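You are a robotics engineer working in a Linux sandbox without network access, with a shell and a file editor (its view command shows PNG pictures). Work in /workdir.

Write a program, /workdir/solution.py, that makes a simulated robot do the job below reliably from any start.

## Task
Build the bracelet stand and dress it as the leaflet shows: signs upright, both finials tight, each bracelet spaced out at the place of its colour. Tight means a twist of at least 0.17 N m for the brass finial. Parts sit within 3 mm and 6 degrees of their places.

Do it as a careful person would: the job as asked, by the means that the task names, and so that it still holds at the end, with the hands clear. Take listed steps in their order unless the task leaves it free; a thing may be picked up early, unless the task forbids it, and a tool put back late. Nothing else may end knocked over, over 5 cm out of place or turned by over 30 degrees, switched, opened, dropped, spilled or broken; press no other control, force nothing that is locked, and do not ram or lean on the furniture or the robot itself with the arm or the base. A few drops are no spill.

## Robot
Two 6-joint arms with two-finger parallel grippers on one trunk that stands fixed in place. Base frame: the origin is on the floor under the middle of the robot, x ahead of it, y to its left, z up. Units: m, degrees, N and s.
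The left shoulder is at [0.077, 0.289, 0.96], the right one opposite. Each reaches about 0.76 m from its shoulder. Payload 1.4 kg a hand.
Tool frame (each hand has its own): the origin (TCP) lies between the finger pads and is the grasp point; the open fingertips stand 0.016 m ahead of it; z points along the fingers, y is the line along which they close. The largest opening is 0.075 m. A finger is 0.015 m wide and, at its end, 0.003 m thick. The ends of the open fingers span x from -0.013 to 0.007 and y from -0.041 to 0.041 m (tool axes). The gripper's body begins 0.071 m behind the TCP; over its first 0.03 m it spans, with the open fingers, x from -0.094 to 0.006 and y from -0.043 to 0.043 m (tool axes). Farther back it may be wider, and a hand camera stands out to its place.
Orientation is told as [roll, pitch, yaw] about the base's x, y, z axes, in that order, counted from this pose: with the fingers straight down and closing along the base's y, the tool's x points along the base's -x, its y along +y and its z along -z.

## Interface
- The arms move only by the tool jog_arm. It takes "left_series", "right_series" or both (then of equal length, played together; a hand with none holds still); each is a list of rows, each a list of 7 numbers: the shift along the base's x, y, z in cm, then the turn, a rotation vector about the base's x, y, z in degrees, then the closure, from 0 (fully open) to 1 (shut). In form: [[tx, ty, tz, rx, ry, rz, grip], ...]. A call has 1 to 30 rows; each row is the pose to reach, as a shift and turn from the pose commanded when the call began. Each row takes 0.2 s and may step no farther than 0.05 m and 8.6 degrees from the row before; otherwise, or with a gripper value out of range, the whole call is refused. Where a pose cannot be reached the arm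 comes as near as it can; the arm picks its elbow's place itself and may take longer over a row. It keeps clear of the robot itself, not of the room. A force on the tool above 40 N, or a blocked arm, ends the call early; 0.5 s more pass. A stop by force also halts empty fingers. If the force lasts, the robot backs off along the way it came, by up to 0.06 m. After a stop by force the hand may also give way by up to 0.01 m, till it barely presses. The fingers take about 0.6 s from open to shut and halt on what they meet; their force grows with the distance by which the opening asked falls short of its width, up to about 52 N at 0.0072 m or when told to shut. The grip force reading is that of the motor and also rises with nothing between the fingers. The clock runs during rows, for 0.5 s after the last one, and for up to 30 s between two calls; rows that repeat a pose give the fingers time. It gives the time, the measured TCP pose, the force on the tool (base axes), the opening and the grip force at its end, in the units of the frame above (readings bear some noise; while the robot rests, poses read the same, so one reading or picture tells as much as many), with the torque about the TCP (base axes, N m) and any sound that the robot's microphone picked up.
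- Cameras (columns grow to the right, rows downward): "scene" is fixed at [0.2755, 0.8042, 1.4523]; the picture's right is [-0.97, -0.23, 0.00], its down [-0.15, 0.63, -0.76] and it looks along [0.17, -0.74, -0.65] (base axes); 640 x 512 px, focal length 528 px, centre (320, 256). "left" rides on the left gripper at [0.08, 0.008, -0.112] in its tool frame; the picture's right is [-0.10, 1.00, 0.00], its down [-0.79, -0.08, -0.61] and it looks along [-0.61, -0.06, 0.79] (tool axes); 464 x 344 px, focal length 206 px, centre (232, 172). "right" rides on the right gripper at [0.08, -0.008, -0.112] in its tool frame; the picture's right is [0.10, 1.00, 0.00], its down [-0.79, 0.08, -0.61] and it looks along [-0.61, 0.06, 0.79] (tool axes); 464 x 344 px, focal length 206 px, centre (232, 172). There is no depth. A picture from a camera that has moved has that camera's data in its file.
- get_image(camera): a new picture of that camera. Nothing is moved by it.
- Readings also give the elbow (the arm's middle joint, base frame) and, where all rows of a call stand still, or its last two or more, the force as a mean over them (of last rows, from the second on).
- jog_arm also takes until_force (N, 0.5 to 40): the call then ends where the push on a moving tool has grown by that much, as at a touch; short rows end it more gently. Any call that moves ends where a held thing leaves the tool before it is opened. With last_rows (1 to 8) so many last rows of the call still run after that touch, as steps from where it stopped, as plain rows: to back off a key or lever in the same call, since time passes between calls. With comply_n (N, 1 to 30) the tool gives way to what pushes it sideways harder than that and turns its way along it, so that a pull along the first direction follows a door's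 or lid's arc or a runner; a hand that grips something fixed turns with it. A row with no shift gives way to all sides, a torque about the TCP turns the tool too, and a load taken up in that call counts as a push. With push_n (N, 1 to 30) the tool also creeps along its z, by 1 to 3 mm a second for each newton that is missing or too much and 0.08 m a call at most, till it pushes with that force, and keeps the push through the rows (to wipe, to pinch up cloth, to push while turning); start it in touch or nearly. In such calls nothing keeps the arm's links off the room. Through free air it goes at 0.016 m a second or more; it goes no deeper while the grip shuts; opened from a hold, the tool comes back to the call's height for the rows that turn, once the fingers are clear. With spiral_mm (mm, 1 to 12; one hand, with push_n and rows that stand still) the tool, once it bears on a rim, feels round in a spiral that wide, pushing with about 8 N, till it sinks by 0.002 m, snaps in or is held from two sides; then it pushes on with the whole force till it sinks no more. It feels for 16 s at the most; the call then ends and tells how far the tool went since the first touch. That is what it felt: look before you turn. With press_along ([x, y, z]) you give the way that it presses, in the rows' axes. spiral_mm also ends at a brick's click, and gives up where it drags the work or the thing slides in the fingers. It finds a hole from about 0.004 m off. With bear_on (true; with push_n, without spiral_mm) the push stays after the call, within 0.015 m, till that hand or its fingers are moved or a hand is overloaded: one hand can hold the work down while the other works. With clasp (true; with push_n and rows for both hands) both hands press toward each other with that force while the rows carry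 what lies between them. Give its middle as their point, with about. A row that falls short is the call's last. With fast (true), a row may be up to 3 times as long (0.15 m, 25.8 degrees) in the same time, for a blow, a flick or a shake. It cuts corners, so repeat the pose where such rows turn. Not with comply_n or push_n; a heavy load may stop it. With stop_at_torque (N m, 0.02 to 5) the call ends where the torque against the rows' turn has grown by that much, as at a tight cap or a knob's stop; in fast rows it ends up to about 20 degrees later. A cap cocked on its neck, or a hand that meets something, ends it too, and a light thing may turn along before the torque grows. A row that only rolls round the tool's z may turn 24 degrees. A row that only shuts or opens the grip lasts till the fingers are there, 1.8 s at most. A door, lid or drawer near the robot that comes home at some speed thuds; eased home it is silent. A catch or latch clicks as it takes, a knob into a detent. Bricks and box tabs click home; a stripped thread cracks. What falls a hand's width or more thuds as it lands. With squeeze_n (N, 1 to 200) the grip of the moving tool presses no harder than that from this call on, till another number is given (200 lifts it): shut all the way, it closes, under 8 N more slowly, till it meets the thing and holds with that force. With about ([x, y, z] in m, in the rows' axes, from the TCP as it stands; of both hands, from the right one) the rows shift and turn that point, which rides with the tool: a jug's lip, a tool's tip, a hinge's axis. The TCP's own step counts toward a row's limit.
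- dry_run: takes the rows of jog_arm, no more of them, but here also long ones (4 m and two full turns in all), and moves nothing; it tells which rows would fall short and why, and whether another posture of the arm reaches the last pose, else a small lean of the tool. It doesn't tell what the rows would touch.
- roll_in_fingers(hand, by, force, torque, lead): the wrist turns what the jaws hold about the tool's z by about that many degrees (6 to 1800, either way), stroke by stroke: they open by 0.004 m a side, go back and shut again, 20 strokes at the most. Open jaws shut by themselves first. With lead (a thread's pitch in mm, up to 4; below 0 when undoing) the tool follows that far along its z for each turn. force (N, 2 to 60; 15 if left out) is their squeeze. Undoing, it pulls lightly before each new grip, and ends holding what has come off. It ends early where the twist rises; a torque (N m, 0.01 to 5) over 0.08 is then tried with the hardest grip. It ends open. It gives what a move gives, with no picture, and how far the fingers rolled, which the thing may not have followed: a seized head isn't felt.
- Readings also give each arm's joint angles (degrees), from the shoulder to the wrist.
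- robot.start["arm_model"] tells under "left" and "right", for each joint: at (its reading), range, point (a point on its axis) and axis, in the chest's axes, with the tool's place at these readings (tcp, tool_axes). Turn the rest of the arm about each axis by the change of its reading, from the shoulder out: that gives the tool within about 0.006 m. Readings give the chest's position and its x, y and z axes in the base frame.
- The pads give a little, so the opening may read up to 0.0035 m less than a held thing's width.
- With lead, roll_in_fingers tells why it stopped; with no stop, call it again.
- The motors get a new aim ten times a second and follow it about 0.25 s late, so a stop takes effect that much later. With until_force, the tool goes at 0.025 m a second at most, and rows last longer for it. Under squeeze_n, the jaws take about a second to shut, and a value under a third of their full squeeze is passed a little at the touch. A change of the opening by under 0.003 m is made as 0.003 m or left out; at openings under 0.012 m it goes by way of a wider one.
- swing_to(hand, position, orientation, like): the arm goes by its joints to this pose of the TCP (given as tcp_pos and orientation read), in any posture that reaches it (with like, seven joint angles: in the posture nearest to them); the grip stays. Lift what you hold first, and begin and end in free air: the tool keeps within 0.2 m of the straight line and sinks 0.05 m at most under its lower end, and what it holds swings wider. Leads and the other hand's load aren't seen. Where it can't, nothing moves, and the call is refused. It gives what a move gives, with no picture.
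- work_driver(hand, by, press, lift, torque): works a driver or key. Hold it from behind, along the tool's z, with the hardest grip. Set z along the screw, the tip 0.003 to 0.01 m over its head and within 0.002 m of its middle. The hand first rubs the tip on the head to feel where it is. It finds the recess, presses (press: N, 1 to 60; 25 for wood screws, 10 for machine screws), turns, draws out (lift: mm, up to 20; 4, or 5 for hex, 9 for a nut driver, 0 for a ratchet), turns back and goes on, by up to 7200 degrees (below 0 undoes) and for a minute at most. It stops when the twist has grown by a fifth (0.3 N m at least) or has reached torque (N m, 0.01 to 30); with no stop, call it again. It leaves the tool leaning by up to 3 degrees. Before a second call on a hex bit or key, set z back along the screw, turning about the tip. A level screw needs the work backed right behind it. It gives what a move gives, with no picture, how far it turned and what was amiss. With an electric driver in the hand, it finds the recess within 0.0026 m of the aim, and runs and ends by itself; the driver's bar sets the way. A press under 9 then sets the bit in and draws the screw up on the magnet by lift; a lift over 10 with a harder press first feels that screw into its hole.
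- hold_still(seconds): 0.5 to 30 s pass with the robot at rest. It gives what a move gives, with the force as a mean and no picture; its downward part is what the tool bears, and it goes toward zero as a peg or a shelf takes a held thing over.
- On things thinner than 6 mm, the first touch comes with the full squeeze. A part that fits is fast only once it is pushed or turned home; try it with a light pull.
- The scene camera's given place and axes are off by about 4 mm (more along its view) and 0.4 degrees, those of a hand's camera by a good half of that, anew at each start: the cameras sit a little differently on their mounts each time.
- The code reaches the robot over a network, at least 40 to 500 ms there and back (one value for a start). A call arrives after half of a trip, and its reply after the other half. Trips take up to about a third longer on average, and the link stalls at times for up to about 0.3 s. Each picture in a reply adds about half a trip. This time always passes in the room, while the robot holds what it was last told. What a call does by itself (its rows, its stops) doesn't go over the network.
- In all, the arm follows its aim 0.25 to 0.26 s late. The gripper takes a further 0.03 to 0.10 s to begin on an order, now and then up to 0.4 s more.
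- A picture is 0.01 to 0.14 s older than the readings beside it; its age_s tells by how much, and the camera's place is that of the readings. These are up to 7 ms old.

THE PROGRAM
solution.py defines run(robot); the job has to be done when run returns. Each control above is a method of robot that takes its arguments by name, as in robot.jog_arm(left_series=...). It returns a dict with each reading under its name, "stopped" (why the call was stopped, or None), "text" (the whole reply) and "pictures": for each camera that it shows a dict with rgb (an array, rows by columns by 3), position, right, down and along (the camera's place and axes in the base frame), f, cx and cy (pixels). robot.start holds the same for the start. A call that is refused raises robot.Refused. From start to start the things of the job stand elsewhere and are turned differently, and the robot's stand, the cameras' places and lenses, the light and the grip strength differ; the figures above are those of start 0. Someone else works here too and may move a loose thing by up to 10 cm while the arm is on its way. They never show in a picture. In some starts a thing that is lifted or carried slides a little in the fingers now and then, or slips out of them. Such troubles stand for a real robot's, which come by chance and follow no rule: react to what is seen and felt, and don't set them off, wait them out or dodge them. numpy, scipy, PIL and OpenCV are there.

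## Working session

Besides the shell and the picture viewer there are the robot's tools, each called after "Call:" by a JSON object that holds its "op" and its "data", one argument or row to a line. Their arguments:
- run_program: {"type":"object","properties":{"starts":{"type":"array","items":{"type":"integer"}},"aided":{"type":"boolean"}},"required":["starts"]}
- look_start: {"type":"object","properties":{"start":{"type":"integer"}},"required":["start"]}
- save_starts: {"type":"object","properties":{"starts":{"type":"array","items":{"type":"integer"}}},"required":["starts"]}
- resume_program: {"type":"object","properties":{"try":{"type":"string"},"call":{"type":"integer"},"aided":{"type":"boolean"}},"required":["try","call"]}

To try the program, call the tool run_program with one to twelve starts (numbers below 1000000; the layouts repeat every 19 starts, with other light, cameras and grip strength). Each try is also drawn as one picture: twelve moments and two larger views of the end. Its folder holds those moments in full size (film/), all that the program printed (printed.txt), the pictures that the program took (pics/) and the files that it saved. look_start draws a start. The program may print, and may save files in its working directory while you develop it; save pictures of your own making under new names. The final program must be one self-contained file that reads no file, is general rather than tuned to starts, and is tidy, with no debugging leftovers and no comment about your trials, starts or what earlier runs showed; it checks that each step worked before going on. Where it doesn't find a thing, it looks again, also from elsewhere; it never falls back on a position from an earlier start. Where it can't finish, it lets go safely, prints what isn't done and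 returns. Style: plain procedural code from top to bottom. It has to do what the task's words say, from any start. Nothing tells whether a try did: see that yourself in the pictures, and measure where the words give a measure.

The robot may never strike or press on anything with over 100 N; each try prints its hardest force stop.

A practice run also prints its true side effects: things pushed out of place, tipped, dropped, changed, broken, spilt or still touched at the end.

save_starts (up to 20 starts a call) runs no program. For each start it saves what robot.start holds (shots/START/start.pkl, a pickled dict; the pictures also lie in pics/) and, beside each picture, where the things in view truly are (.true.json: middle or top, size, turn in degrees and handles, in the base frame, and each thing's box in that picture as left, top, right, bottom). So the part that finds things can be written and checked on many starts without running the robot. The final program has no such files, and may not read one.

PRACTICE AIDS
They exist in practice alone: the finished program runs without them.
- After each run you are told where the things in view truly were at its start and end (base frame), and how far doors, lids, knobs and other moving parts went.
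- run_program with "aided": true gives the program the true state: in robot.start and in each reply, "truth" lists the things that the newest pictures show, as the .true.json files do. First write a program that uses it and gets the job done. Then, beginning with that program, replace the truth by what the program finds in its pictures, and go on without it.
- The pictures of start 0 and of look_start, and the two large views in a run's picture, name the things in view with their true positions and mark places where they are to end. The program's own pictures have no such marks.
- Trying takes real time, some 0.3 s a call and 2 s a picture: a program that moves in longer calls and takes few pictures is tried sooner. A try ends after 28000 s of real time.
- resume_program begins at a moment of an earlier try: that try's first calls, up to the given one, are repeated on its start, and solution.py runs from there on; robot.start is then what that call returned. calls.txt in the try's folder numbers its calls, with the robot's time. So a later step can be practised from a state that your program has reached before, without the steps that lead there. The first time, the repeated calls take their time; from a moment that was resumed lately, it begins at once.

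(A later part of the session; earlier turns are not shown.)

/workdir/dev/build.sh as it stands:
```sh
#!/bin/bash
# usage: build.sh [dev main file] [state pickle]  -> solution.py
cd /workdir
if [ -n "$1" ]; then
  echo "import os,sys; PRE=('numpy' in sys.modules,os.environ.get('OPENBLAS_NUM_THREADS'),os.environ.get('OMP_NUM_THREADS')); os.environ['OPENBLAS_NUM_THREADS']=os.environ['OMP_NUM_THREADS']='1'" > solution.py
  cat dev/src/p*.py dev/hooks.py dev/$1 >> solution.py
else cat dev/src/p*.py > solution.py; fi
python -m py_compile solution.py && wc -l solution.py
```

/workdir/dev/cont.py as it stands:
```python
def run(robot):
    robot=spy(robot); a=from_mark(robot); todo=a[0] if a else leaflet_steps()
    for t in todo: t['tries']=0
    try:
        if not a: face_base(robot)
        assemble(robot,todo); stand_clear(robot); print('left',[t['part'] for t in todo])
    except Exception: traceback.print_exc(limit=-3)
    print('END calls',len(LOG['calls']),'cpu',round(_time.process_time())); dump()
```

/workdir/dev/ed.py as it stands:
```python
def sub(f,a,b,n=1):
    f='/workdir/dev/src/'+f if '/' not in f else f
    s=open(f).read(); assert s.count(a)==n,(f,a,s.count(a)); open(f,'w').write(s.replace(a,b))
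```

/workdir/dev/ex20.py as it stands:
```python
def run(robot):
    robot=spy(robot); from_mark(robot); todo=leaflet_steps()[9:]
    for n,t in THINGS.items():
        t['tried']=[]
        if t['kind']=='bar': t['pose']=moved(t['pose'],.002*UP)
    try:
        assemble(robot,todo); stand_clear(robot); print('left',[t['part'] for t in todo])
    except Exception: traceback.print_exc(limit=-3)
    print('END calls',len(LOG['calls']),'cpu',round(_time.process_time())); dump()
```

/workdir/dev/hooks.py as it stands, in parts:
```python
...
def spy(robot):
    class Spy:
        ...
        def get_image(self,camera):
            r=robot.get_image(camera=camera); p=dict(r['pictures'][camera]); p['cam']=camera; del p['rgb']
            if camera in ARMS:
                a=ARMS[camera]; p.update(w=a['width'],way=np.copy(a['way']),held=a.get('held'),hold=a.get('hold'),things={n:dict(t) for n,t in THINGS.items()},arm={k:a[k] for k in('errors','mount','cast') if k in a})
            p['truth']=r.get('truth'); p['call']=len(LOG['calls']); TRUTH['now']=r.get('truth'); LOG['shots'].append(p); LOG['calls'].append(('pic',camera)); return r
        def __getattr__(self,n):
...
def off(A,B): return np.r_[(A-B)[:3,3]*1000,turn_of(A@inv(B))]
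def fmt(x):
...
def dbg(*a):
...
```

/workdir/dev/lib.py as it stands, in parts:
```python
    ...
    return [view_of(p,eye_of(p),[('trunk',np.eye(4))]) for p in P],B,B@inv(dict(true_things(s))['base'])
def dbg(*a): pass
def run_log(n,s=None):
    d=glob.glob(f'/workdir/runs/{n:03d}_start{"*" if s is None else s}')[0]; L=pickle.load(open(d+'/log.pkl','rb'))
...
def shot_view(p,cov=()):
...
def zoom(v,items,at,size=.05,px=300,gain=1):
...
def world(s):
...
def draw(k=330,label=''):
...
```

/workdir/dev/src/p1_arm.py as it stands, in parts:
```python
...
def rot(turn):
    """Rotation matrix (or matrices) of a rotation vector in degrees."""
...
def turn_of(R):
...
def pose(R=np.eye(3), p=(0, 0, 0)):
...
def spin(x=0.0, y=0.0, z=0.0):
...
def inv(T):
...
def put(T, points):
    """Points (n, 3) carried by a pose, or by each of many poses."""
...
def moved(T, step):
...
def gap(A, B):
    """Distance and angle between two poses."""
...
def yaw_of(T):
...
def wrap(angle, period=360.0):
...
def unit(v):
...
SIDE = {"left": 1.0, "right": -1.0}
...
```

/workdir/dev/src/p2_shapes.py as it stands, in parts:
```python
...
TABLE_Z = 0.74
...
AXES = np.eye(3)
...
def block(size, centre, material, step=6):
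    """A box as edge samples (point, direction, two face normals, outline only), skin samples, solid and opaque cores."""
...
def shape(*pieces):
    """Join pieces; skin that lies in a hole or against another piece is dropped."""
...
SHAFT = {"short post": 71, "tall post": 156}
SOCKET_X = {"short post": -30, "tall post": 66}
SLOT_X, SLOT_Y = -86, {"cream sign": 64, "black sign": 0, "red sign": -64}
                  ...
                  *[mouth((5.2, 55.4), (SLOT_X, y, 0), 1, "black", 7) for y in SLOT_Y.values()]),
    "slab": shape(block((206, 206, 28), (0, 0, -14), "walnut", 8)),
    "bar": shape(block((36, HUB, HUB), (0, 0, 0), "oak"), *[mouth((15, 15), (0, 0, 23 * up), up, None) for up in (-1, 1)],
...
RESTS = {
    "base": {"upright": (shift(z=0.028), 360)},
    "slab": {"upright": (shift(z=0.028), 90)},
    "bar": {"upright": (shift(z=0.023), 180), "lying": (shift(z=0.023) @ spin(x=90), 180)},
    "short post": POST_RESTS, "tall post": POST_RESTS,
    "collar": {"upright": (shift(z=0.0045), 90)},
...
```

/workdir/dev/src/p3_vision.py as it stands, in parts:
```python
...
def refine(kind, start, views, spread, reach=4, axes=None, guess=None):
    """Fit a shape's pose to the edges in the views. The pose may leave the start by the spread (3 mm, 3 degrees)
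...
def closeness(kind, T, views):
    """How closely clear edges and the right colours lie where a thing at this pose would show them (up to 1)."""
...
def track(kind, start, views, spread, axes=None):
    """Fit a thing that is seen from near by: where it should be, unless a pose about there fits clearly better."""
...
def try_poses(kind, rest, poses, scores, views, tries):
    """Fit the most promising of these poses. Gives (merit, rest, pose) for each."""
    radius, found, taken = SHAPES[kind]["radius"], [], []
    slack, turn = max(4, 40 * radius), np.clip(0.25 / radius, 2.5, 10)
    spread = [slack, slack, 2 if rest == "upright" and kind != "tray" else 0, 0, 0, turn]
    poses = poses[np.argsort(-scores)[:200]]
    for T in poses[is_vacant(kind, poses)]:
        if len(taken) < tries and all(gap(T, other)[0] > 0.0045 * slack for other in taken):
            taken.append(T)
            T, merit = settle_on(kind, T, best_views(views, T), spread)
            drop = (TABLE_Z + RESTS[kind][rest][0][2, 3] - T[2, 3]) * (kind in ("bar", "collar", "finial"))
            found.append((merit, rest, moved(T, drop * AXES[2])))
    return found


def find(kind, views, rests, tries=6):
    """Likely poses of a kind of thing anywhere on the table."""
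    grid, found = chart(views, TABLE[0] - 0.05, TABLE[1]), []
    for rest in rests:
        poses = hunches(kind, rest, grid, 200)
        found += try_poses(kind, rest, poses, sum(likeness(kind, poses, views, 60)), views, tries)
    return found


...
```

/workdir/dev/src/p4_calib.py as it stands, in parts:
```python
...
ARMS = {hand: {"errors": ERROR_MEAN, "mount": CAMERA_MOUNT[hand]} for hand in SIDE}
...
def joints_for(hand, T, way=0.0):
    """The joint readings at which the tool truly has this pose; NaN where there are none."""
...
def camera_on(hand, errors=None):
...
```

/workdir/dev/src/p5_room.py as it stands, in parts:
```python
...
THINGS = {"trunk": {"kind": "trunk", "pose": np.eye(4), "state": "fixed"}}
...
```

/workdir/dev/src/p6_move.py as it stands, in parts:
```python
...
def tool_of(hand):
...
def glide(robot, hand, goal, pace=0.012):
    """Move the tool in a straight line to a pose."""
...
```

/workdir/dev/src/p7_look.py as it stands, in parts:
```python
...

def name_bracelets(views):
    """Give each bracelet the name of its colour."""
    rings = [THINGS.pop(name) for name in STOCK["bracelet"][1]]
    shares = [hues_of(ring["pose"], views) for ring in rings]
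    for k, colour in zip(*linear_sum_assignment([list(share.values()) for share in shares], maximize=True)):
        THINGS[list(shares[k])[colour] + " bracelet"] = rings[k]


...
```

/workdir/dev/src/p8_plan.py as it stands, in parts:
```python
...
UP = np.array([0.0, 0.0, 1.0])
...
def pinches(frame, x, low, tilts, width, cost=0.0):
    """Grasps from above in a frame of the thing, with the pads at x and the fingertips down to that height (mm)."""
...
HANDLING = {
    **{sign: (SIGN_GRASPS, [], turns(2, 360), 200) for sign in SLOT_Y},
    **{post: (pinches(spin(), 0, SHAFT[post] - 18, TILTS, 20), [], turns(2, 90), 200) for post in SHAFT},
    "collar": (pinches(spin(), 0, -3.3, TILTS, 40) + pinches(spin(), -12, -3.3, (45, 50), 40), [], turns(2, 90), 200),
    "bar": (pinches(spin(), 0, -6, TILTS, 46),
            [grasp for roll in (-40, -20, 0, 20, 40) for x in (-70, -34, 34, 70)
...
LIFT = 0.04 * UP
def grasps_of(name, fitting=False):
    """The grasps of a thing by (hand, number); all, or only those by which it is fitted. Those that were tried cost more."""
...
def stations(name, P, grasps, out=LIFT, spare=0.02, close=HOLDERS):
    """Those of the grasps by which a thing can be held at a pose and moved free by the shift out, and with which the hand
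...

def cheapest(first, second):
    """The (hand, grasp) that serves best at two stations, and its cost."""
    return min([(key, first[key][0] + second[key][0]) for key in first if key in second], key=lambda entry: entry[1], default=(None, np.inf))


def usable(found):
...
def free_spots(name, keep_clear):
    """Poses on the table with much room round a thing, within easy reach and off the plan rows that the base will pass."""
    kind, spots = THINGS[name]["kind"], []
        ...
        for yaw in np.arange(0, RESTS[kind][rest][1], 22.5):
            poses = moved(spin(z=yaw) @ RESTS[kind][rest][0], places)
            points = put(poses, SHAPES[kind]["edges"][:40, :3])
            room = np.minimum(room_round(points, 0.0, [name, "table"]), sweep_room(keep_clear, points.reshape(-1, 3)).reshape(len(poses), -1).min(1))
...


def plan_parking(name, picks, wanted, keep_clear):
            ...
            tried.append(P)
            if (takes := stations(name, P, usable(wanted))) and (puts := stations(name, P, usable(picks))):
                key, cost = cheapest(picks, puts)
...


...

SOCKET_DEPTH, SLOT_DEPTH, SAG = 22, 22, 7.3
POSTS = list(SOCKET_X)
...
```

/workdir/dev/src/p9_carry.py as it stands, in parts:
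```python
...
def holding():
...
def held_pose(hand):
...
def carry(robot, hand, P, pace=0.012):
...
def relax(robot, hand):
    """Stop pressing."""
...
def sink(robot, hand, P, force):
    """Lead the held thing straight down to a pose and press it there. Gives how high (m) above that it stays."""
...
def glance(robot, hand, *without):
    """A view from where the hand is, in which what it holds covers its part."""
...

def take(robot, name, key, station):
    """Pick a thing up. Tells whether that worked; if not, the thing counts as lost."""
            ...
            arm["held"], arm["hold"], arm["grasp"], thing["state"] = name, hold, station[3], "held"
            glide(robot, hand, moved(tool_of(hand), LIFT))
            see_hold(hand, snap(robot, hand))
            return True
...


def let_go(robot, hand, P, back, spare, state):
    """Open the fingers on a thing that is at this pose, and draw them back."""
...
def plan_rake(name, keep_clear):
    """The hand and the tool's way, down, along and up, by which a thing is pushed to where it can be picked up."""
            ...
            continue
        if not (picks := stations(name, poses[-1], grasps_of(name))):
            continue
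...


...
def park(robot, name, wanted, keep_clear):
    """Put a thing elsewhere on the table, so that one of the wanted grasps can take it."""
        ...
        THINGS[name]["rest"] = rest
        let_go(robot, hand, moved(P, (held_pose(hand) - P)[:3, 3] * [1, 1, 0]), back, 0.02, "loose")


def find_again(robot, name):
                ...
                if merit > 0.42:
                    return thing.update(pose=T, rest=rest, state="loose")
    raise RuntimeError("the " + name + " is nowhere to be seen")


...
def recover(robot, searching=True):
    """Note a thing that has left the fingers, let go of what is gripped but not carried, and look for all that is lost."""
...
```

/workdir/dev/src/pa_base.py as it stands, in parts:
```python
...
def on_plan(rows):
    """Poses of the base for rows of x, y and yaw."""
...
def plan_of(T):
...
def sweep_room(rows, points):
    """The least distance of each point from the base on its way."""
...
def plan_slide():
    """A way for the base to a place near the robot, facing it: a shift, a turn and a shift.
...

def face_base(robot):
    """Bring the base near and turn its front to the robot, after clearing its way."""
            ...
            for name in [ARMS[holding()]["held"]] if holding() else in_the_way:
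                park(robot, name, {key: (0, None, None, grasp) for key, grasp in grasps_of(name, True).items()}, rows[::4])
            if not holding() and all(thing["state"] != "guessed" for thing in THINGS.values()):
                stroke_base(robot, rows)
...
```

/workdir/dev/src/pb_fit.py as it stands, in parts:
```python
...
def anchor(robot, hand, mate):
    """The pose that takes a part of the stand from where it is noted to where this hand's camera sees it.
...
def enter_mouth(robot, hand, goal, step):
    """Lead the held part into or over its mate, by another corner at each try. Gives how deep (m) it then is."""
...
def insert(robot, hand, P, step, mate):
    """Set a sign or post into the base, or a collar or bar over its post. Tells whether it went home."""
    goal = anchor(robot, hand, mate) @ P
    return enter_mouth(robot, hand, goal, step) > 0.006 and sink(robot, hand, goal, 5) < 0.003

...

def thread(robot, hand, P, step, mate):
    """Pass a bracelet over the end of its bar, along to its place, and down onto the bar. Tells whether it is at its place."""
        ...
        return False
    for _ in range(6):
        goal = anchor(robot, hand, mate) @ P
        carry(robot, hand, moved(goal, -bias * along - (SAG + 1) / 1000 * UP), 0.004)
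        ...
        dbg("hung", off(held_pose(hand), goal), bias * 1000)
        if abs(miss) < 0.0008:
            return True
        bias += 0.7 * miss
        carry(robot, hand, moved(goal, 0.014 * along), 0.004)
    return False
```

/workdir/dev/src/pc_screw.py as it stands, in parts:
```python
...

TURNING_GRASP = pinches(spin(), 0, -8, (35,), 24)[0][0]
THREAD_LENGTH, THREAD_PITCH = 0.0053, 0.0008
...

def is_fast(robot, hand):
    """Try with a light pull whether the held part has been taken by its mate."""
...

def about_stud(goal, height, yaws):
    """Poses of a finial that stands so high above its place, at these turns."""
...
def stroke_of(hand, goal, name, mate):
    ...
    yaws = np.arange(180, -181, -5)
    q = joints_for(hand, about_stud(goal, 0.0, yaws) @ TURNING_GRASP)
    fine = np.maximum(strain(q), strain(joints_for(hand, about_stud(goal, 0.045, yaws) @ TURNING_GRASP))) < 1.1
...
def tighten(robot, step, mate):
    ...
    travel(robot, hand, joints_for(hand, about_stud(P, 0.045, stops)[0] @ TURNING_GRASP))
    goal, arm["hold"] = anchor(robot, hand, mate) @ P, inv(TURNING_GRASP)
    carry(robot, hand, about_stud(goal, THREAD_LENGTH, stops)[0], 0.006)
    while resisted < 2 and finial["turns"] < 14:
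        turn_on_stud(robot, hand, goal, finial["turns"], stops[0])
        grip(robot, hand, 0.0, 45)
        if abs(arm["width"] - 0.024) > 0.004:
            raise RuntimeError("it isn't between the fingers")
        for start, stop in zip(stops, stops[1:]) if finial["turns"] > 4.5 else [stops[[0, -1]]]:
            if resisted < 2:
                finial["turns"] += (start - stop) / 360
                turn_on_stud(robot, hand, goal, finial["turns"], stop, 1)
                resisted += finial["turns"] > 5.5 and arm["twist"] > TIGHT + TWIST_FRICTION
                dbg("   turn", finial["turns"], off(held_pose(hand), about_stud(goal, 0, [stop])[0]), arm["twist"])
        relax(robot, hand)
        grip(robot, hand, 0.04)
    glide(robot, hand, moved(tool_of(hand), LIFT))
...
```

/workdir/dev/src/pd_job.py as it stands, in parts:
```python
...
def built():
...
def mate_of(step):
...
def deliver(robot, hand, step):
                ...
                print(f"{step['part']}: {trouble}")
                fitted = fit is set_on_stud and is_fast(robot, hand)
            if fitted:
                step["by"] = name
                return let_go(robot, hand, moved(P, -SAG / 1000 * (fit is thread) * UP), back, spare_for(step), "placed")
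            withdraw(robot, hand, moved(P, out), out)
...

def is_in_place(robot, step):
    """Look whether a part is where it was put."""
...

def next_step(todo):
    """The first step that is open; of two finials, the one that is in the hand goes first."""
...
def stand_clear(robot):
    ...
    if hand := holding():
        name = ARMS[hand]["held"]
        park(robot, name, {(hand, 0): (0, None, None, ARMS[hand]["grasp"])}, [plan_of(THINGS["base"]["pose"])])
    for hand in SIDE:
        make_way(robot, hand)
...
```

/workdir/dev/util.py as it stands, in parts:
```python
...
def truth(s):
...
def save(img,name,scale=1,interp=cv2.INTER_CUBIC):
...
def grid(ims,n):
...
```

```bash
cd /workdir/dev; cat > /tmp/e3.py <<'E'
import sys; sys.path.insert(0,'/workdir/dev')
from ed import sub
f='/workdir/dev/src/pc_screw.py'; s=open(f).read()
a,b=s.index('def is_fast('),s.index('def about_stud')
s=s[:a]+'''def is_fast(robot, hand, mate):
    """Try with a light pull whether the held finial is on its thread: then it hardly rises, or its bar rises with it."""
    relax(robot, hand)
    start, bar = held_pose(hand), anchor(robot, hand, mate) @ THINGS[mate]["pose"]
    carry(robot, hand, moved(start, 0.011 * UP), 0.004)
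    views, lift = [glance(robot, hand, mate)], held_pose(hand) @ inv(start)
    stayed, rose = [closeness("bar", refine("bar", T, views, [1, 1, 0.5, 1, 1, 1], 3)[0], views) for T in (bar, lift @ bar)]
    dbg("pull", off(held_pose(hand), start), stayed, rose)
    if fast := (held_pose(hand) - start)[2, 3] < 0.004 or rose > stayed:
        sink(robot, hand, start, 4)
    return fast


def set_on_stud(robot, hand, P, step, mate):
    """Set a finial on its stud. Tells whether the thread took it; one that drops right down belongs on the other post."""
    goal, finial = anchor(robot, hand, mate) @ P, THINGS[ARMS[hand]["held"]]
    finial["turns"] = 0.0
    height = sink(robot, hand, goal, 3) if enter_mouth(robot, hand, goal, step) > 0.002 else step["depth"]
    if abs(height - THREAD_LENGTH) < 0.002 or is_fast(robot, hand, mate):
        return True
    if height < THREAD_LENGTH:
        finial["misfit"] = step["post"]
    return False


'''+s[b:]
open(f,'w').write(s)
sub('pd_job.py','is_fast(robot, hand)','is_fast(robot, hand, mate_of(step))')
sub('pc_screw.py','TURNING_GRASP = pinches(spin(), 0, -8, (35,), 24)[0][0]','TURNING_GRASP = pinches(spin(), 0, -8, (35,), 24)[0]')
sub('pc_screw.py','@ TURNING_GRASP)','@ TURNING_GRASP[0])',3)
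sub('pc_screw.py','inv(TURNING_GRASP)','inv(TURNING_GRASP[0])')
sub('pc_screw.py','''    while resisted < 2 and finial["turns"] < 14:
''','''    while resisted < 2:
''')
sub('pc_screw.py','''            raise RuntimeError("it isn't between the fingers")
''','''            raise RuntimeError("it isn't between the fingers")
        if finial["turns"] > 13:
            if not is_fast(robot, hand, mate):
                finial.update(state="held", misfit=step["post"])
                arm["held"], arm["grasp"], step["by"] = step["by"], TURNING_GRASP, None
                glide(robot, hand, moved(tool_of(hand), LIFT / 2))
            finial["turns"] = 6.0
            raise RuntimeError("it doesn't get tight")
''')
sub('pc_screw.py','''    if resisted < 2:
        raise RuntimeError("it doesn't get tight")
''','')
E
python /tmp/e3.py; python mk.py 37 -1; ./build.sh ex20.py
```

```text
037_start1 hover finial call 525
2232 solution.py
```

Call:
{"op": "resume_program", "data": {
  "try": "037_start1",
  "call": 525,
  "aided": true
}}

```text
start 1: the program ran to its end; ended at 2292 s after 283 calls; force stops 0; side effects: none; picture: runs/053_start1/film.png
truly, at the start (base frame, m): weighted stand base middle [0.469, -0.025, 0.754], turned 80.0 degrees; short oak post middle [0.505, 0.2, 0.809], turned -90.0 degrees; square brass collar middle [0.582, 0.15, 0.744], turned 129.0 degrees; velvet bar middle [0.401, 0.306, 0.763], turned -90.0 degrees; tall oak post middle [0.505, 0.26, 0.852], turned -90.0 degrees; square brass collar middle [0.563, 0.307, 0.744], turned 179.0 degrees; velvet bar middle [0.39, -0.308, 0.763], turned -90.0 degrees; sign plate middle [0.51, -0.245, 0.773], turned -90.0 degrees; sign plate middle [0.55, -0.245, 0.773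], turned -90.0 degrees; sign plate middle [0.47, -0.245, 0.773], turned -90.0 degrees; wide laced bracelet middle [0.276, -0.363, 0.778], turned -103.0 degrees; wide laced bracelet middle [0.251, 0.143, 0.75], turned 166.0 degrees; wide laced bracelet middle [0.297, 0.334, 0.778], turned -87.0 degrees; wide laced bracelet middle [0.285, -0.052, 0.75], turned -156.0 degrees; wide laced bracelet middle [0.299, 0.286, 0.778], turned -87.0 degrees; wide laced bracelet middle [0.264, 0.472, 0.75], turned 96.0 degrees
truly, at the end (base frame, m): weighted stand base middle [0.363, 0.014, 0.754], turned -88.0 degrees; short oak post middle [0.333, 0.013, 0.809], turned -89.0 degrees; square brass collar middle [0.333, 0.013, 0.772], turned 91.0 degrees; velvet bar middle [0.333, 0.013, 0.84], turned 90.0 degrees; tall oak post middle [0.429, 0.016, 0.852], turned -88.0 degrees; square brass collar middle [0.429, 0.016, 0.772], turned -179.0 degrees; velvet bar middle [0.429, 0.017, 0.925], turned 92.0 degrees; sign plate middle [0.275, 0.075, 0.773], turned -89.0 degrees; sign plate middle [0.277, 0.011, 0.773], turned -89.0 degrees; sign plate middle [0.279, -0.053, 0.773], turned -89.0 degrees; wide laced bracelet middle [0.276, -0.363, 0.778], turned -103.0 degrees; wide laced bracelet middle [0.25, 0.146, 0.75], turned 111.0 degrees; wide laced bracelet middle [0.334, -0.028, 0.833], turned 89.0 degrees; wide laced bracelet middle [0.356, -0.523, 0.774], turned -158.0 degrees; wide laced bracelet middle [0.299, 0.286, 0.778], turned -87.0 degrees; wide laced bracelet middle [0.264, 0.472, 0.75], turned 96.0 degrees
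2 0.3] 0.11
     turn 5.556 [2.0 -0.7 2.2 -0.4 -0.5 0.5] 0.06
     turn 5.694 [1.8 -1.3 2.2 -0.4 -0.4 0.7] 0.11
     turn 5.833 [0.5 -1.2 2.0 -0.5 -0.3 0.6] 0.1
     turn 5.972 [2.1 -0.1 1.1 -0.1 -0.2 0.8] 0.06
     turn 6.111 [2.3 -0.1 1.0 -0.4 0.0 1.8] 0.33
     turn 6.25 [0.7 -1.1 0.8 -0.4 0.1 1.1] 0.19
     turn 6.389 [0.6 -0.4 1.1 -0.9 -0.4 1.8] 0.31
  base [0.0 0.0 0.0 0.0 0.0 0.0] 0.5179 53
  mate [0.7 0.8 -0.0 0.6 0.1 -0.9] 0.6832
  CHECK finial 1 [-0.0 0.5 0.3 0.1 -0.1 -0.0] 0.4834
@ 6 step yellow bracelet call 259 shot 14 cpu 14
  take yellow bracelet left [0.305 0.335 0.774] tool z [-0.009 0.172 -0.985]
  seen [-1.1 3.0 0.2 -0.0 -0.0 -1.4] 0.5789
  seen [-0.5 0.6 0.2 -0.0 -0.0 1.8] 0.5765
  at [-1.8 -0.5 -3.3 -0.1 0.6 -0.1]
  width 0.0645 0.065
  hold [0.8 -0.0 -1.6 -0.0 1.3 -0.0] 0.5512 0.363 0.0645
@ 7 hover yellow bracelet call 271 shot 17 cpu 30
  hold [0.5 0.1 -0.8 0.0 -0.0 0.1] 0.4553 0.3967 0.0645
  base [0.2 0.5 0.1 -0.0 -0.1 -0.1] 0.6842 35
  mate [-0.2 1.8 -0.1 0.4 -0.1 -1.1] 0.4635
  mouth [-1.0 9.2 -0.2 0.0 0.3 0.2]
  hold [0.2 0.0 -0.7 0.0 -0.5 -0.1] 0.318 0.2226 0.0645
  base [0.4 0.8 0.0 -0.0 -0.1 0.1] 0.7719 54
  mate [1.1 0.9 -0.1 0.6 0.0 -1.5] 0.545
  hung [-1.4 -0.7 -9.2 -0.1 0.1 0.1] 0
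  base [-0.0 0.2 -0.2 0.0 -0.0 0.0] 0.8036 53
  mate [0.4 0.3 0.0 0.6 0.2 -1.6] 0.622
  CHECK yellow bracelet [-0.2 1.4 -1.4 0.4 0.0 0.2] 0.5211
@ 8 step teal bracelet call 281 shot 21 cpu 30
teal bracelet: the teal bracelet is out of reach
@ 9 step teal bracelet call 281 shot 21 cpu 33
teal bracelet: the teal bracelet is out of reach
@ 10 step teal bracelet call 281 shot 21 cpu 36
teal bracelet: the teal bracelet is out of reach
@ 11 step teal bracelet call 281 shot 21 cpu 38
teal bracelet: the teal bracelet is out of reach
@ 12 step teal bracelet call 281 shot 21 cpu 41
teal bracelet: the teal bracelet is out of reach
@ 13 step teal bracelet call 281 shot 21 cpu 44
teal bracelet: the teal bracelet is out of reach
@ 14 step teal bracelet call 281 shot 21 cpu 47
teal bracelet: the teal bracelet is out of reach
@ 15 step teal bracelet call 281 shot 21 cpu 50
teal bracelet: the teal bracelet is out of reach
@ 16 step teal bracelet call 281 shot 21 cpu 52
teal bracelet: the teal bracelet is out of reach
@ 17 step teal bracelet call 281 shot 21 cpu 55
teal bracelet: the teal bracelet is out of reach
left ['teal bracelet', 'purple bracelet', 'orange bracelet', 'white bracelet', 'red bracelet', 'blue bracelet', 'green bracelet']
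END calls 283 cpu 58
```

```bash
cd /workdir/dev; export OMP_NUM_THREADS=1 OPENBLAS_NUM_THREADS=1; rm -f /tmp/o.png; python sh1.py 53 'range(13,21)' .07; python - <<'E'
from lib import *
L=run_log(53); st=L['marks'][8][2]
for n,t in st['things'].items():
    if 'brace' in n or 'tray' in n or 'bar' in n or n=='base': print(n,t['rest'],t['state'],t['pose'][:3,3].round(4),round(yaw_of(t['pose']),1))
for p in L['shots'][17:21]: print([(t['name'][:9],t['centre'],t['yaw'],t['tilt']) for t in p['truth'] if ('brace' in t['name'] or 'velvet' in t['name']) and t['centre'][2]>.8])
E
```

```text
base upright loose [0.3682 0.0113 0.768 ] 1.4
bar 1 upright placed [0.4342 0.0129 0.925 ] 91.4
bar 2 upright placed [0.3382 0.0106 0.84  ] -88.6
tray 1 upright loose [ 0.2846 -0.3415  0.7478] 76.6
tray 2 upright loose [0.3048 0.3085 0.7477] 92.5
purple bracelet upright loose [ 0.351 -0.5    0.775] -157.5
teal bracelet lying loose [0.2566 0.1412 0.75  ] -46.3
red bracelet lying loose [0.2726 0.4718 0.7501] -27.8
blue bracelet upright loose [ 0.2679 -0.4124  0.7766] 76.8
orange bracelet upright loose [ 0.2791 -0.3654  0.7774] 76.7
green bracelet upright loose [0.3055 0.2847 0.778 ] 92.3
yellow bracelet upright placed [ 0.3393 -0.0344  0.8327] -88.6
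white bracelet lying loose [ 0.2549 -0.185   0.75  ] 159.3
[('velvet ba', [0.333, 0.013, 0.84], 90.0, 0), ('velvet ba', [0.429, 0.017, 0.925], 92.0, 0), ('wide lace', [0.336, -0.133, 0.844], 91.0, 15)]
[('velvet ba', [0.333, 0.013, 0.84], 90.0, 0), ('velvet ba', [0.429, 0.017, 0.925], 92.0, 0), ('wide lace', [0.331, -0.04, 0.844], 90.0, 15)]
[('velvet ba', [0.333, 0.013, 0.84], 90.0, 0), ('velvet ba', [0.429, 0.017, 0.925], 92.0, 0), ('wide lace', [0.334, -0.028, 0.833], 89.0, 18)]
[('velvet ba', [0.333, 0.013, 0.84], 90.0, 0), ('velvet ba', [0.429, 0.017, 0.925], 92.0, 0), ('wide lace', [0.334, -0.028, 0.833], 89.0, 18)]
```

View /tmp/o.png

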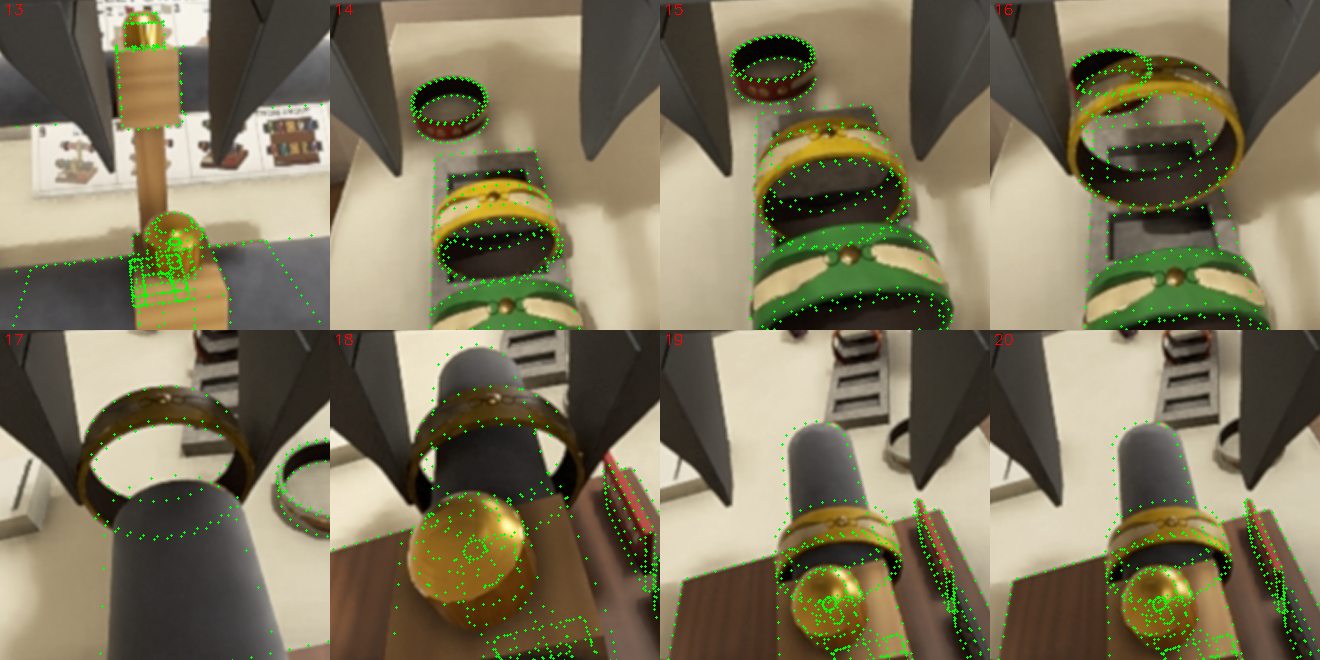

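```bash
cd /workdir/dev; export OMP_NUM_THREADS=1 OPENBLAS_NUM_THREADS=1; python - <<'E'
from lib import *
from collections import Counter
C=Counter()
for s in range(19):
    for t in truth(s):
        if 'brace' in t['name']: C[(t['centre'][2],t['tilt'],tuple(t['size']))]+=1
print(C); print([t for t in truth(1) if 'brace' in t['name']][:2])
L=run_log(53); ims=[]
for i,at in ((15,(0,0,.03)),(16,(0,0,0)),(17,(0,0,0)),(19,(0,0,.07))):
    p=L['shots'][i]; v=shot_view(p); T=v['eye']@inv(camera_on(p['cam'])); ims.append(np.ascontiguousarray(zoom(v,[],put(T,[at])[0],.045,600,1.6 if i==17 else 1)))
save(grid(ims,2),'/tmp/o.png')
E
```

```text
Counter({(0.778, 0, (0.02, 0.065, 0.065)): 56, (0.75, 90, (0.02, 0.065, 0.065)): 51, (0.772, 0, (0.02, 0.065, 0.065)): 7})
[{'name': 'wide laced bracelet', 'centre': [0.276, -0.363, 0.778], 'size': [0.02, 0.065, 0.065], 'yaw': -103.0, 'tilt': 0, 'foot_top_z': [0.746, 0.811], 'box': [43, 16, 91, 75]}, {'name': 'wide laced bracelet', 'centre': [0.285, -0.052, 0.75], 'size': [0.02, 0.065, 0.065], 'yaw': -156.0, 'tilt': 90, 'foot_top_z': [0.74, 0.76], 'box': [275, 49, 320, 98]}]
```

View /tmp/o.png

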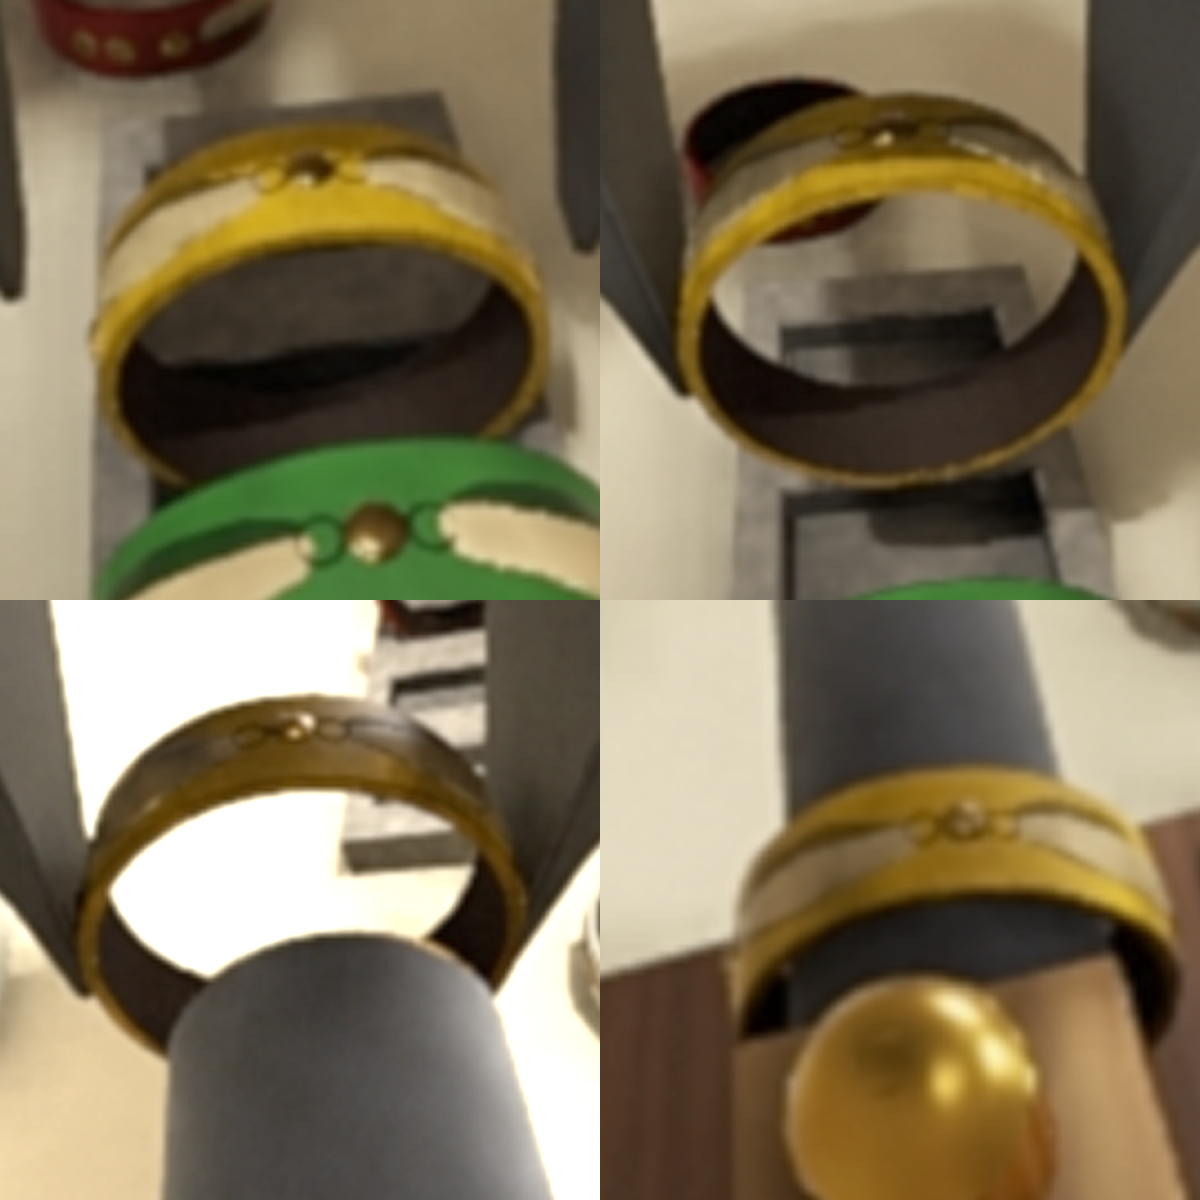

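```bash
cd /workdir/dev; cat > /tmp/e4.py <<'E'
import sys; sys.path.insert(0,'/workdir/dev')
from ed import sub
sub('p3_vision.py','''            drop = (TABLE_Z + RESTS[kind][rest][0][2, 3] - T[2, 3]) * (kind in ("bar", "collar", "finial"))
            found.append((merit, rest, moved(T, drop * AXES[2])))
''','''            found.append((merit, rest, T))
''')
sub('p3_vision.py','''def find(kind, views''','''def set_down(thing):
    """Put a thing at the height at which it rests; a bracelet stands higher in a tray than on the table."""
    T, height = thing["pose"], RESTS[thing["kind"]][thing["rest"]][0][2, 3]
    if (thing["kind"], thing["rest"]) == ("bracelet", "upright"):
        trays = [put(inv(tray["pose"]), [T[:3, 3]])[0, :2] for tray in THINGS.values() if tray["kind"] == "tray"]
        height = 0.038 if any((np.abs(place) < [0.1, 0.03]).all() for place in trays) else 0.0325
    thing["pose"] = moved(T, (TABLE_Z + height - T[2, 3]) * AXES[2])


def find(kind, views''')
sub('p7_look.py','''            name_bracelets(views)
            return views
''','''            name_bracelets(views)
            for thing in THINGS.values():
                if thing["kind"] in HANDLING:
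                    set_down(thing)
            return
''')
sub('p9_carry.py','''                    return thing.update(pose=T, rest=rest, state="loose")''','''                    thing.update(pose=T, rest=rest, state="loose")
                    return set_down(thing)''')
sub('p9_carry.py','''moved(P, (held_pose(hand) - P)[:3, 3] * [1, 1, 0]), back, 0.02, "loose")
''','''moved(P, (held_pose(hand) - P)[:3, 3] * [1, 1, 0]), back, 0.02, "loose")
        set_down(THINGS[name])
''')
sub('p8_plan.py','''            poses = moved(spin(z=yaw) @ RESTS[kind][rest][0], places)
''','''            poses = moved(spin(z=yaw) @ RESTS[kind][rest][0], places - 0.0025 * rolls * UP)
''')
sub('p2_shapes.py','''    "slab": shape(''','''    "stand": shape(block((208, 204, 28), (0, 0, -14), "walnut", 50), block((6, 184, 34), (SLOT_X, 0, 17), "pale", 50),
                   *[block((66, 250, SHAFT[post] + 36), (x, 0, SHAFT[post] / 2 + 18), "velvet", 50) for post, x in SOCKET_X.items()]),
    "slab": shape(''')
sub('p8_plan.py','''def cheapest(''','''def stations_later(name, P, grasps, rows):
    """The same once the whole stand is built where these plan rows end."""
    base = THINGS["base"]
    THINGS["base"] = {**base, "kind": "stand", "pose": on_plan(rows[-1])}
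    found = stations(name, P, grasps)
    THINGS["base"] = base
    return found


def cheapest(''')
sub('p8_plan.py','''(takes := stations(name, P, usable(wanted)))''','''(takes := stations_later(name, P, usable(wanted), keep_clear))''')
sub('p9_carry.py','''stations(name, poses[-1], grasps_of(name))''','''stations_later(name, poses[-1], grasps_of(name), keep_clear)''')
sub('p9_carry.py','''def take(robot, name, key, station):''','''def take(robot, name, key, station, out=LIFT):''')
sub('p9_carry.py','''            glide(robot, hand, moved(tool_of(hand), LIFT))
            see_hold''','''            glide(robot, hand, moved(tool_of(hand), out))
            see_hold''')
sub('pa_base.py','''def face_base(robot):''','''def put_aside(robot, name, rows):
    park(robot, name, {key: (0, None, None, grasp) for key, grasp in grasps_of(name, True).items()}, rows)


def clear_round(robot):
    """Move away the parts that no hand could get at once the stand is built."""
    rows = [plan_of(THINGS["base"]["pose"])]
    for name in [name for name, thing in THINGS.items() if thing["kind"] in ("bracelet", "finial", "collar", "bar")]:
        for _ in range(3):
            try:
                recover(robot)
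                P = THINGS[name]["pose"]
                if holding():
                    put_aside(robot, ARMS[holding()]["held"], rows)
                elif sweep_room(rows, P[None, :3, 3]) < 0.15 and not stations_later(name, P, grasps_of(name), rows):
                    put_aside(robot, name, rows)
                else:
                    break
            except (RuntimeError, robot.Refused) as trouble:
                print(f"{name}: {trouble}")


def face_base(robot):''')
sub('pa_base.py','''                park(robot, name, {key: (0, None, None, grasp) for key, grasp in grasps_of(name, True).items()}, rows[::4])
''','''                put_aside(robot, name, rows[::-4][::-1])
''')
sub('pd_job.py','''        park(robot, name, {(hand, 0): (0, None, None, ARMS[hand]["grasp"])}, [plan_of(THINGS["base"]["pose"])])
''','''        put_aside(robot, ARMS[hand]["held"], [plan_of(THINGS["base"]["pose"])])
''')
sub('pd_job.py','''        name = ARMS[hand]["held"]
''','')
sub('pd_job.py','''        face_base(robot)
''','''        face_base(robot)
        clear_round(robot)
''')
f='/workdir/dev/src/pb_fit.py'; s=open(f).read()
s=s[:s.index('def thread(')]+'''def hang(robot, hand, P, step, mate):
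    """Lower a bracelet onto its bar, and again with a corrected aim till it is at its place."""
    along, bias = THINGS["base"]["pose"][:3, :3] @ unit(step["out"]), 0.0
    for _ in range(6):
        carry(robot, hand, moved(anchor(robot, hand, mate) @ P, 0.012 * along), 0.005)
        goal = anchor(robot, hand, mate) @ P
        carry(robot, hand, moved(goal, -bias * along - SAG - 0.001 * UP), 0.004)
        miss = (held_pose(hand) - goal)[:3, 3] @ along
        dbg("hung", off(held_pose(hand), goal), bias * 1000)
        if abs(miss) < 0.0008:
            break
        bias += 0.7 * miss


def thread(robot, hand, P, step, mate):
    """Pass a bracelet over the end of its bar and along to its place. Tells whether it went on."""
    out, goal = THINGS["base"]["pose"][:3, :3] @ step["out"], anchor(robot, hand, mate) @ P
    carry(robot, hand, moved(goal, out - 0.008 * unit(out)), 0.008)
    dbg("mouth", off(held_pose(hand), moved(goal, out)))
    carry(robot, hand, moved(goal, 0.012 * unit(out)), 0.008)
    if (held_pose(hand) - goal)[:3, 3] @ unit(out) > 0.018:
        return False
    hang(robot, hand, P, step, mate)
    return True
'''
open(f,'w').write(s)
sub('pb_fit.py','''        carry(robot, hand, moved(anchor(robot, hand, mate) @ P, 0.012 * along), 0.005)
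        goal = anchor(robot, hand, mate) @ P
''','''        goal = anchor(robot, hand, mate) @ P
''')
sub('pb_fit.py','''        bias += 0.7 * miss
''','''        bias += 0.7 * miss
        carry(robot, hand, moved(goal, 0.012 * along), 0.005)
''')
sub('pb_fit.py','''    for _ in range(6):
        goal''','''    for left in range(6)[::-1]:
        goal''')
sub('pb_fit.py','if abs(miss) < 0.0008:','if abs(miss) < 0.0008 or not left:')
sub('p8_plan.py','''SOCKET_DEPTH, SLOT_DEPTH, SAG = 22, 22, 7.3''','''SOCKET_DEPTH, SLOT_DEPTH = 22, 22
SAG = 0.0073 * UP''')
sub('pd_job.py','''moved(P, -SAG / 1000 * (fit is thread) * UP)''','''moved(P, -SAG * (fit is thread))''')
f='/workdir/dev/src/pd_job.py'; s=open(f).read()
a,b=s.index('def is_in_place'),s.index('def next_step')
s=s[:a]+'''def rehang(robot, step):
    """Take a bracelet that hangs beside its place, and hang it anew."""
    name, place = step["by"], THINGS["base"]["pose"] @ step["place"]
    if not (found := stations(name, THINGS[name]["pose"], grasps_of(name, True), SAG, 0.01, built())):
        raise RuntimeError("no hand can shift it")
    key = min(found, key=lambda key: found[key][0])
    if take(robot, name, key, found[key], SAG):
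        P = min(place @ HANDLING["bracelet"][2], key=lambda P: gap(P, held_pose(key[0]))[1])
        hang(robot, key[0], P, step, mate_of(step))
        let_go(robot, key[0], moved(P, -SAG), found[key][2], 0.01, "placed")


def is_in_place(robot, step):
    """Look whether a part is where it belongs."""
    name, mate, hangs = step["by"], mate_of(step), step["family"] == "bracelet"
    thing, hand = THINGS[name], min(SIDE, key=lambda hand: gap(tool_of(hand), THINGS[name]["pose"])[0])
    offset, place = anchor(robot, hand, mate), moved(THINGS["base"]["pose"] @ step["place"], -SAG * hangs)
    spread = [4, 1.5, 0.2, 1, 1, 2] if hangs else [2] * 6
    seen, merit = track(thing["kind"], offset @ place, [glance(robot, hand, name)], spread, offset @ place)
    miss = inv(offset @ place) @ seen
    dbg("CHECK", name, miss[:3, 3] * 1000, turn_of(miss), merit)
    dbg("TRUE", step)
    if hangs and abs(miss[0, 3]) > 0.0015:
        thing["pose"] = place @ miss
        rehang(robot, step)
        return False
    return True


'''+s[b:]
open(f,'w').write(s)
H='/workdir/dev/hooks.py'
sub(H,'''def dbg(*a):
    if a[0]=='MARK':''','''def true_miss(step):
    ts=TRUTH.get('now') or []
    B=TRUTH.get('base')
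    if not ts or B is None: return
    key={'bar':'velvet'}.get(step['family'],step['family']); want=step['place'][:3,3]-SAG*(key=='bracelet')+UP*({'short post':.063,'tall post':.106}.get(step['part'],0))
    c=[(put(inv(B),[t['centre']])[0]-want,t) for t in ts if key in t['name']]
    if c:
        d,t=min(c,key=lambda e:np.linalg.norm(e[0])); print('  TRUE',step['part'],fmt(d*1000),'yaw %.0f tilt %s'%(wrap(t['yaw']-yaw_of(B),90),t['tilt']))
def dbg(*a):
    if a[0]=='TRUE': true_miss(a[1])
    elif a[0]=='MARK':''')
sub(H,'''TRUTH['now']=r.get('truth');''','''TRUTH['now']=r.get('truth'); [TRUTH.update(base=pose(rot([0,0,t['yaw']+90]),t['centre'][:2]+[.768])) for t in r.get('truth') or [] if 'base' in t['name']];''')
sub('/workdir/dev/cont.py','if not a: face_base(robot)','if not a: face_base(robot); clear_round(robot)')
E
python /tmp/e4.py; export OMP_NUM_THREADS=1 OPENBLAS_NUM_THREADS=1; cat > pl7.py <<'E'
from lib import *
import lib
for s,n in eval(sys.argv[1]):
    world(s)
    for t in THINGS.values():
        t['tried']=[]
        if t['kind'] in HANDLING: set_down(t)
    rows,way=plan_slide(); t0=time.time()
    try:
        h,tools,P=plan_rake(n,rows[::-4][::-1]); print(s,n,h,THINGS[n]['pose'][:2,3],P[:2,3],tools[0][:3,2],joints_for(h,tools[2]).round(),'%.1f s'%(time.time()-t0),way,flush=True)
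    except RuntimeError as e: print(s,n,e,'%.1f s'%(time.time()-t0))
E
(python pl7.py "[(2,'collar 1'),(3,'collar 2'),(4,'collar 2'),(6,'collar 2'),(14,'white bracelet')]" & python pl7.py "[(8,'collar 2'),(12,'collar 1'),(12,'collar 2'),(17,'collar 1'),(15,'teal bracelet')]"; wait)
```

```text
2 collar 1 the collar 1 is out of reach 0.8 s
3 collar 2 left [0.7287 0.6104] [0.6594 0.5704] [ 0.8192  0.2195 -0.5299] [-24.  88.  36.  -2.  83. -97.] 1.5 s ['bar 2', 'purple bracelet']
8 collar 2 the collar 2 is out of reach 2.5 s
12 collar 1 the collar 1 is out of reach 0.8 s
12 collar 2 left [0.6304 0.5087] [0.5654 0.6213] [ 0.483   0.1294 -0.866 ] [-25.  66.  62.  24.  85.  83.] 1.1 s ['bar 1', 'purple bracelet']
17 collar 1 the collar 1 is out of reach 1.0 s
15 teal bracelet the teal bracelet is out of reach 0.1 s
4 collar 2 left [0.6856 0.2883] [0.6083 0.2676] [ 0.483   0.1294 -0.866 ] [  7.  74.  47.  31.  99. -85.] 4.7 s ['teal bracelet']
6 collar 2 left [0.6604 0.4671] [0.5478 0.5321] [ 0.683  -0.183  -0.7071] [-25.  72.  58.  15.  62.  56.] 6.2 s ['bar 2', 'purple bracelet']
14 white bracelet the white bracelet is out of reach 0.1 s
```

```bash
cd /workdir/dev; export OMP_NUM_THREADS=1 OPENBLAS_NUM_THREADS=1; rm -f /tmp/o.png; python - <<'E'
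from lib import *
ims=[]
for s in (2,8,12,17,14,15):
    world(s); rows,way=plan_slide(); THINGS['g']={'kind':'slab','pose':on_plan(rows[-1])}; ims.append(draw(450,str(s)))
save(grid(ims,2),'/tmp/o.png')
E
```

```text
(no output)
```

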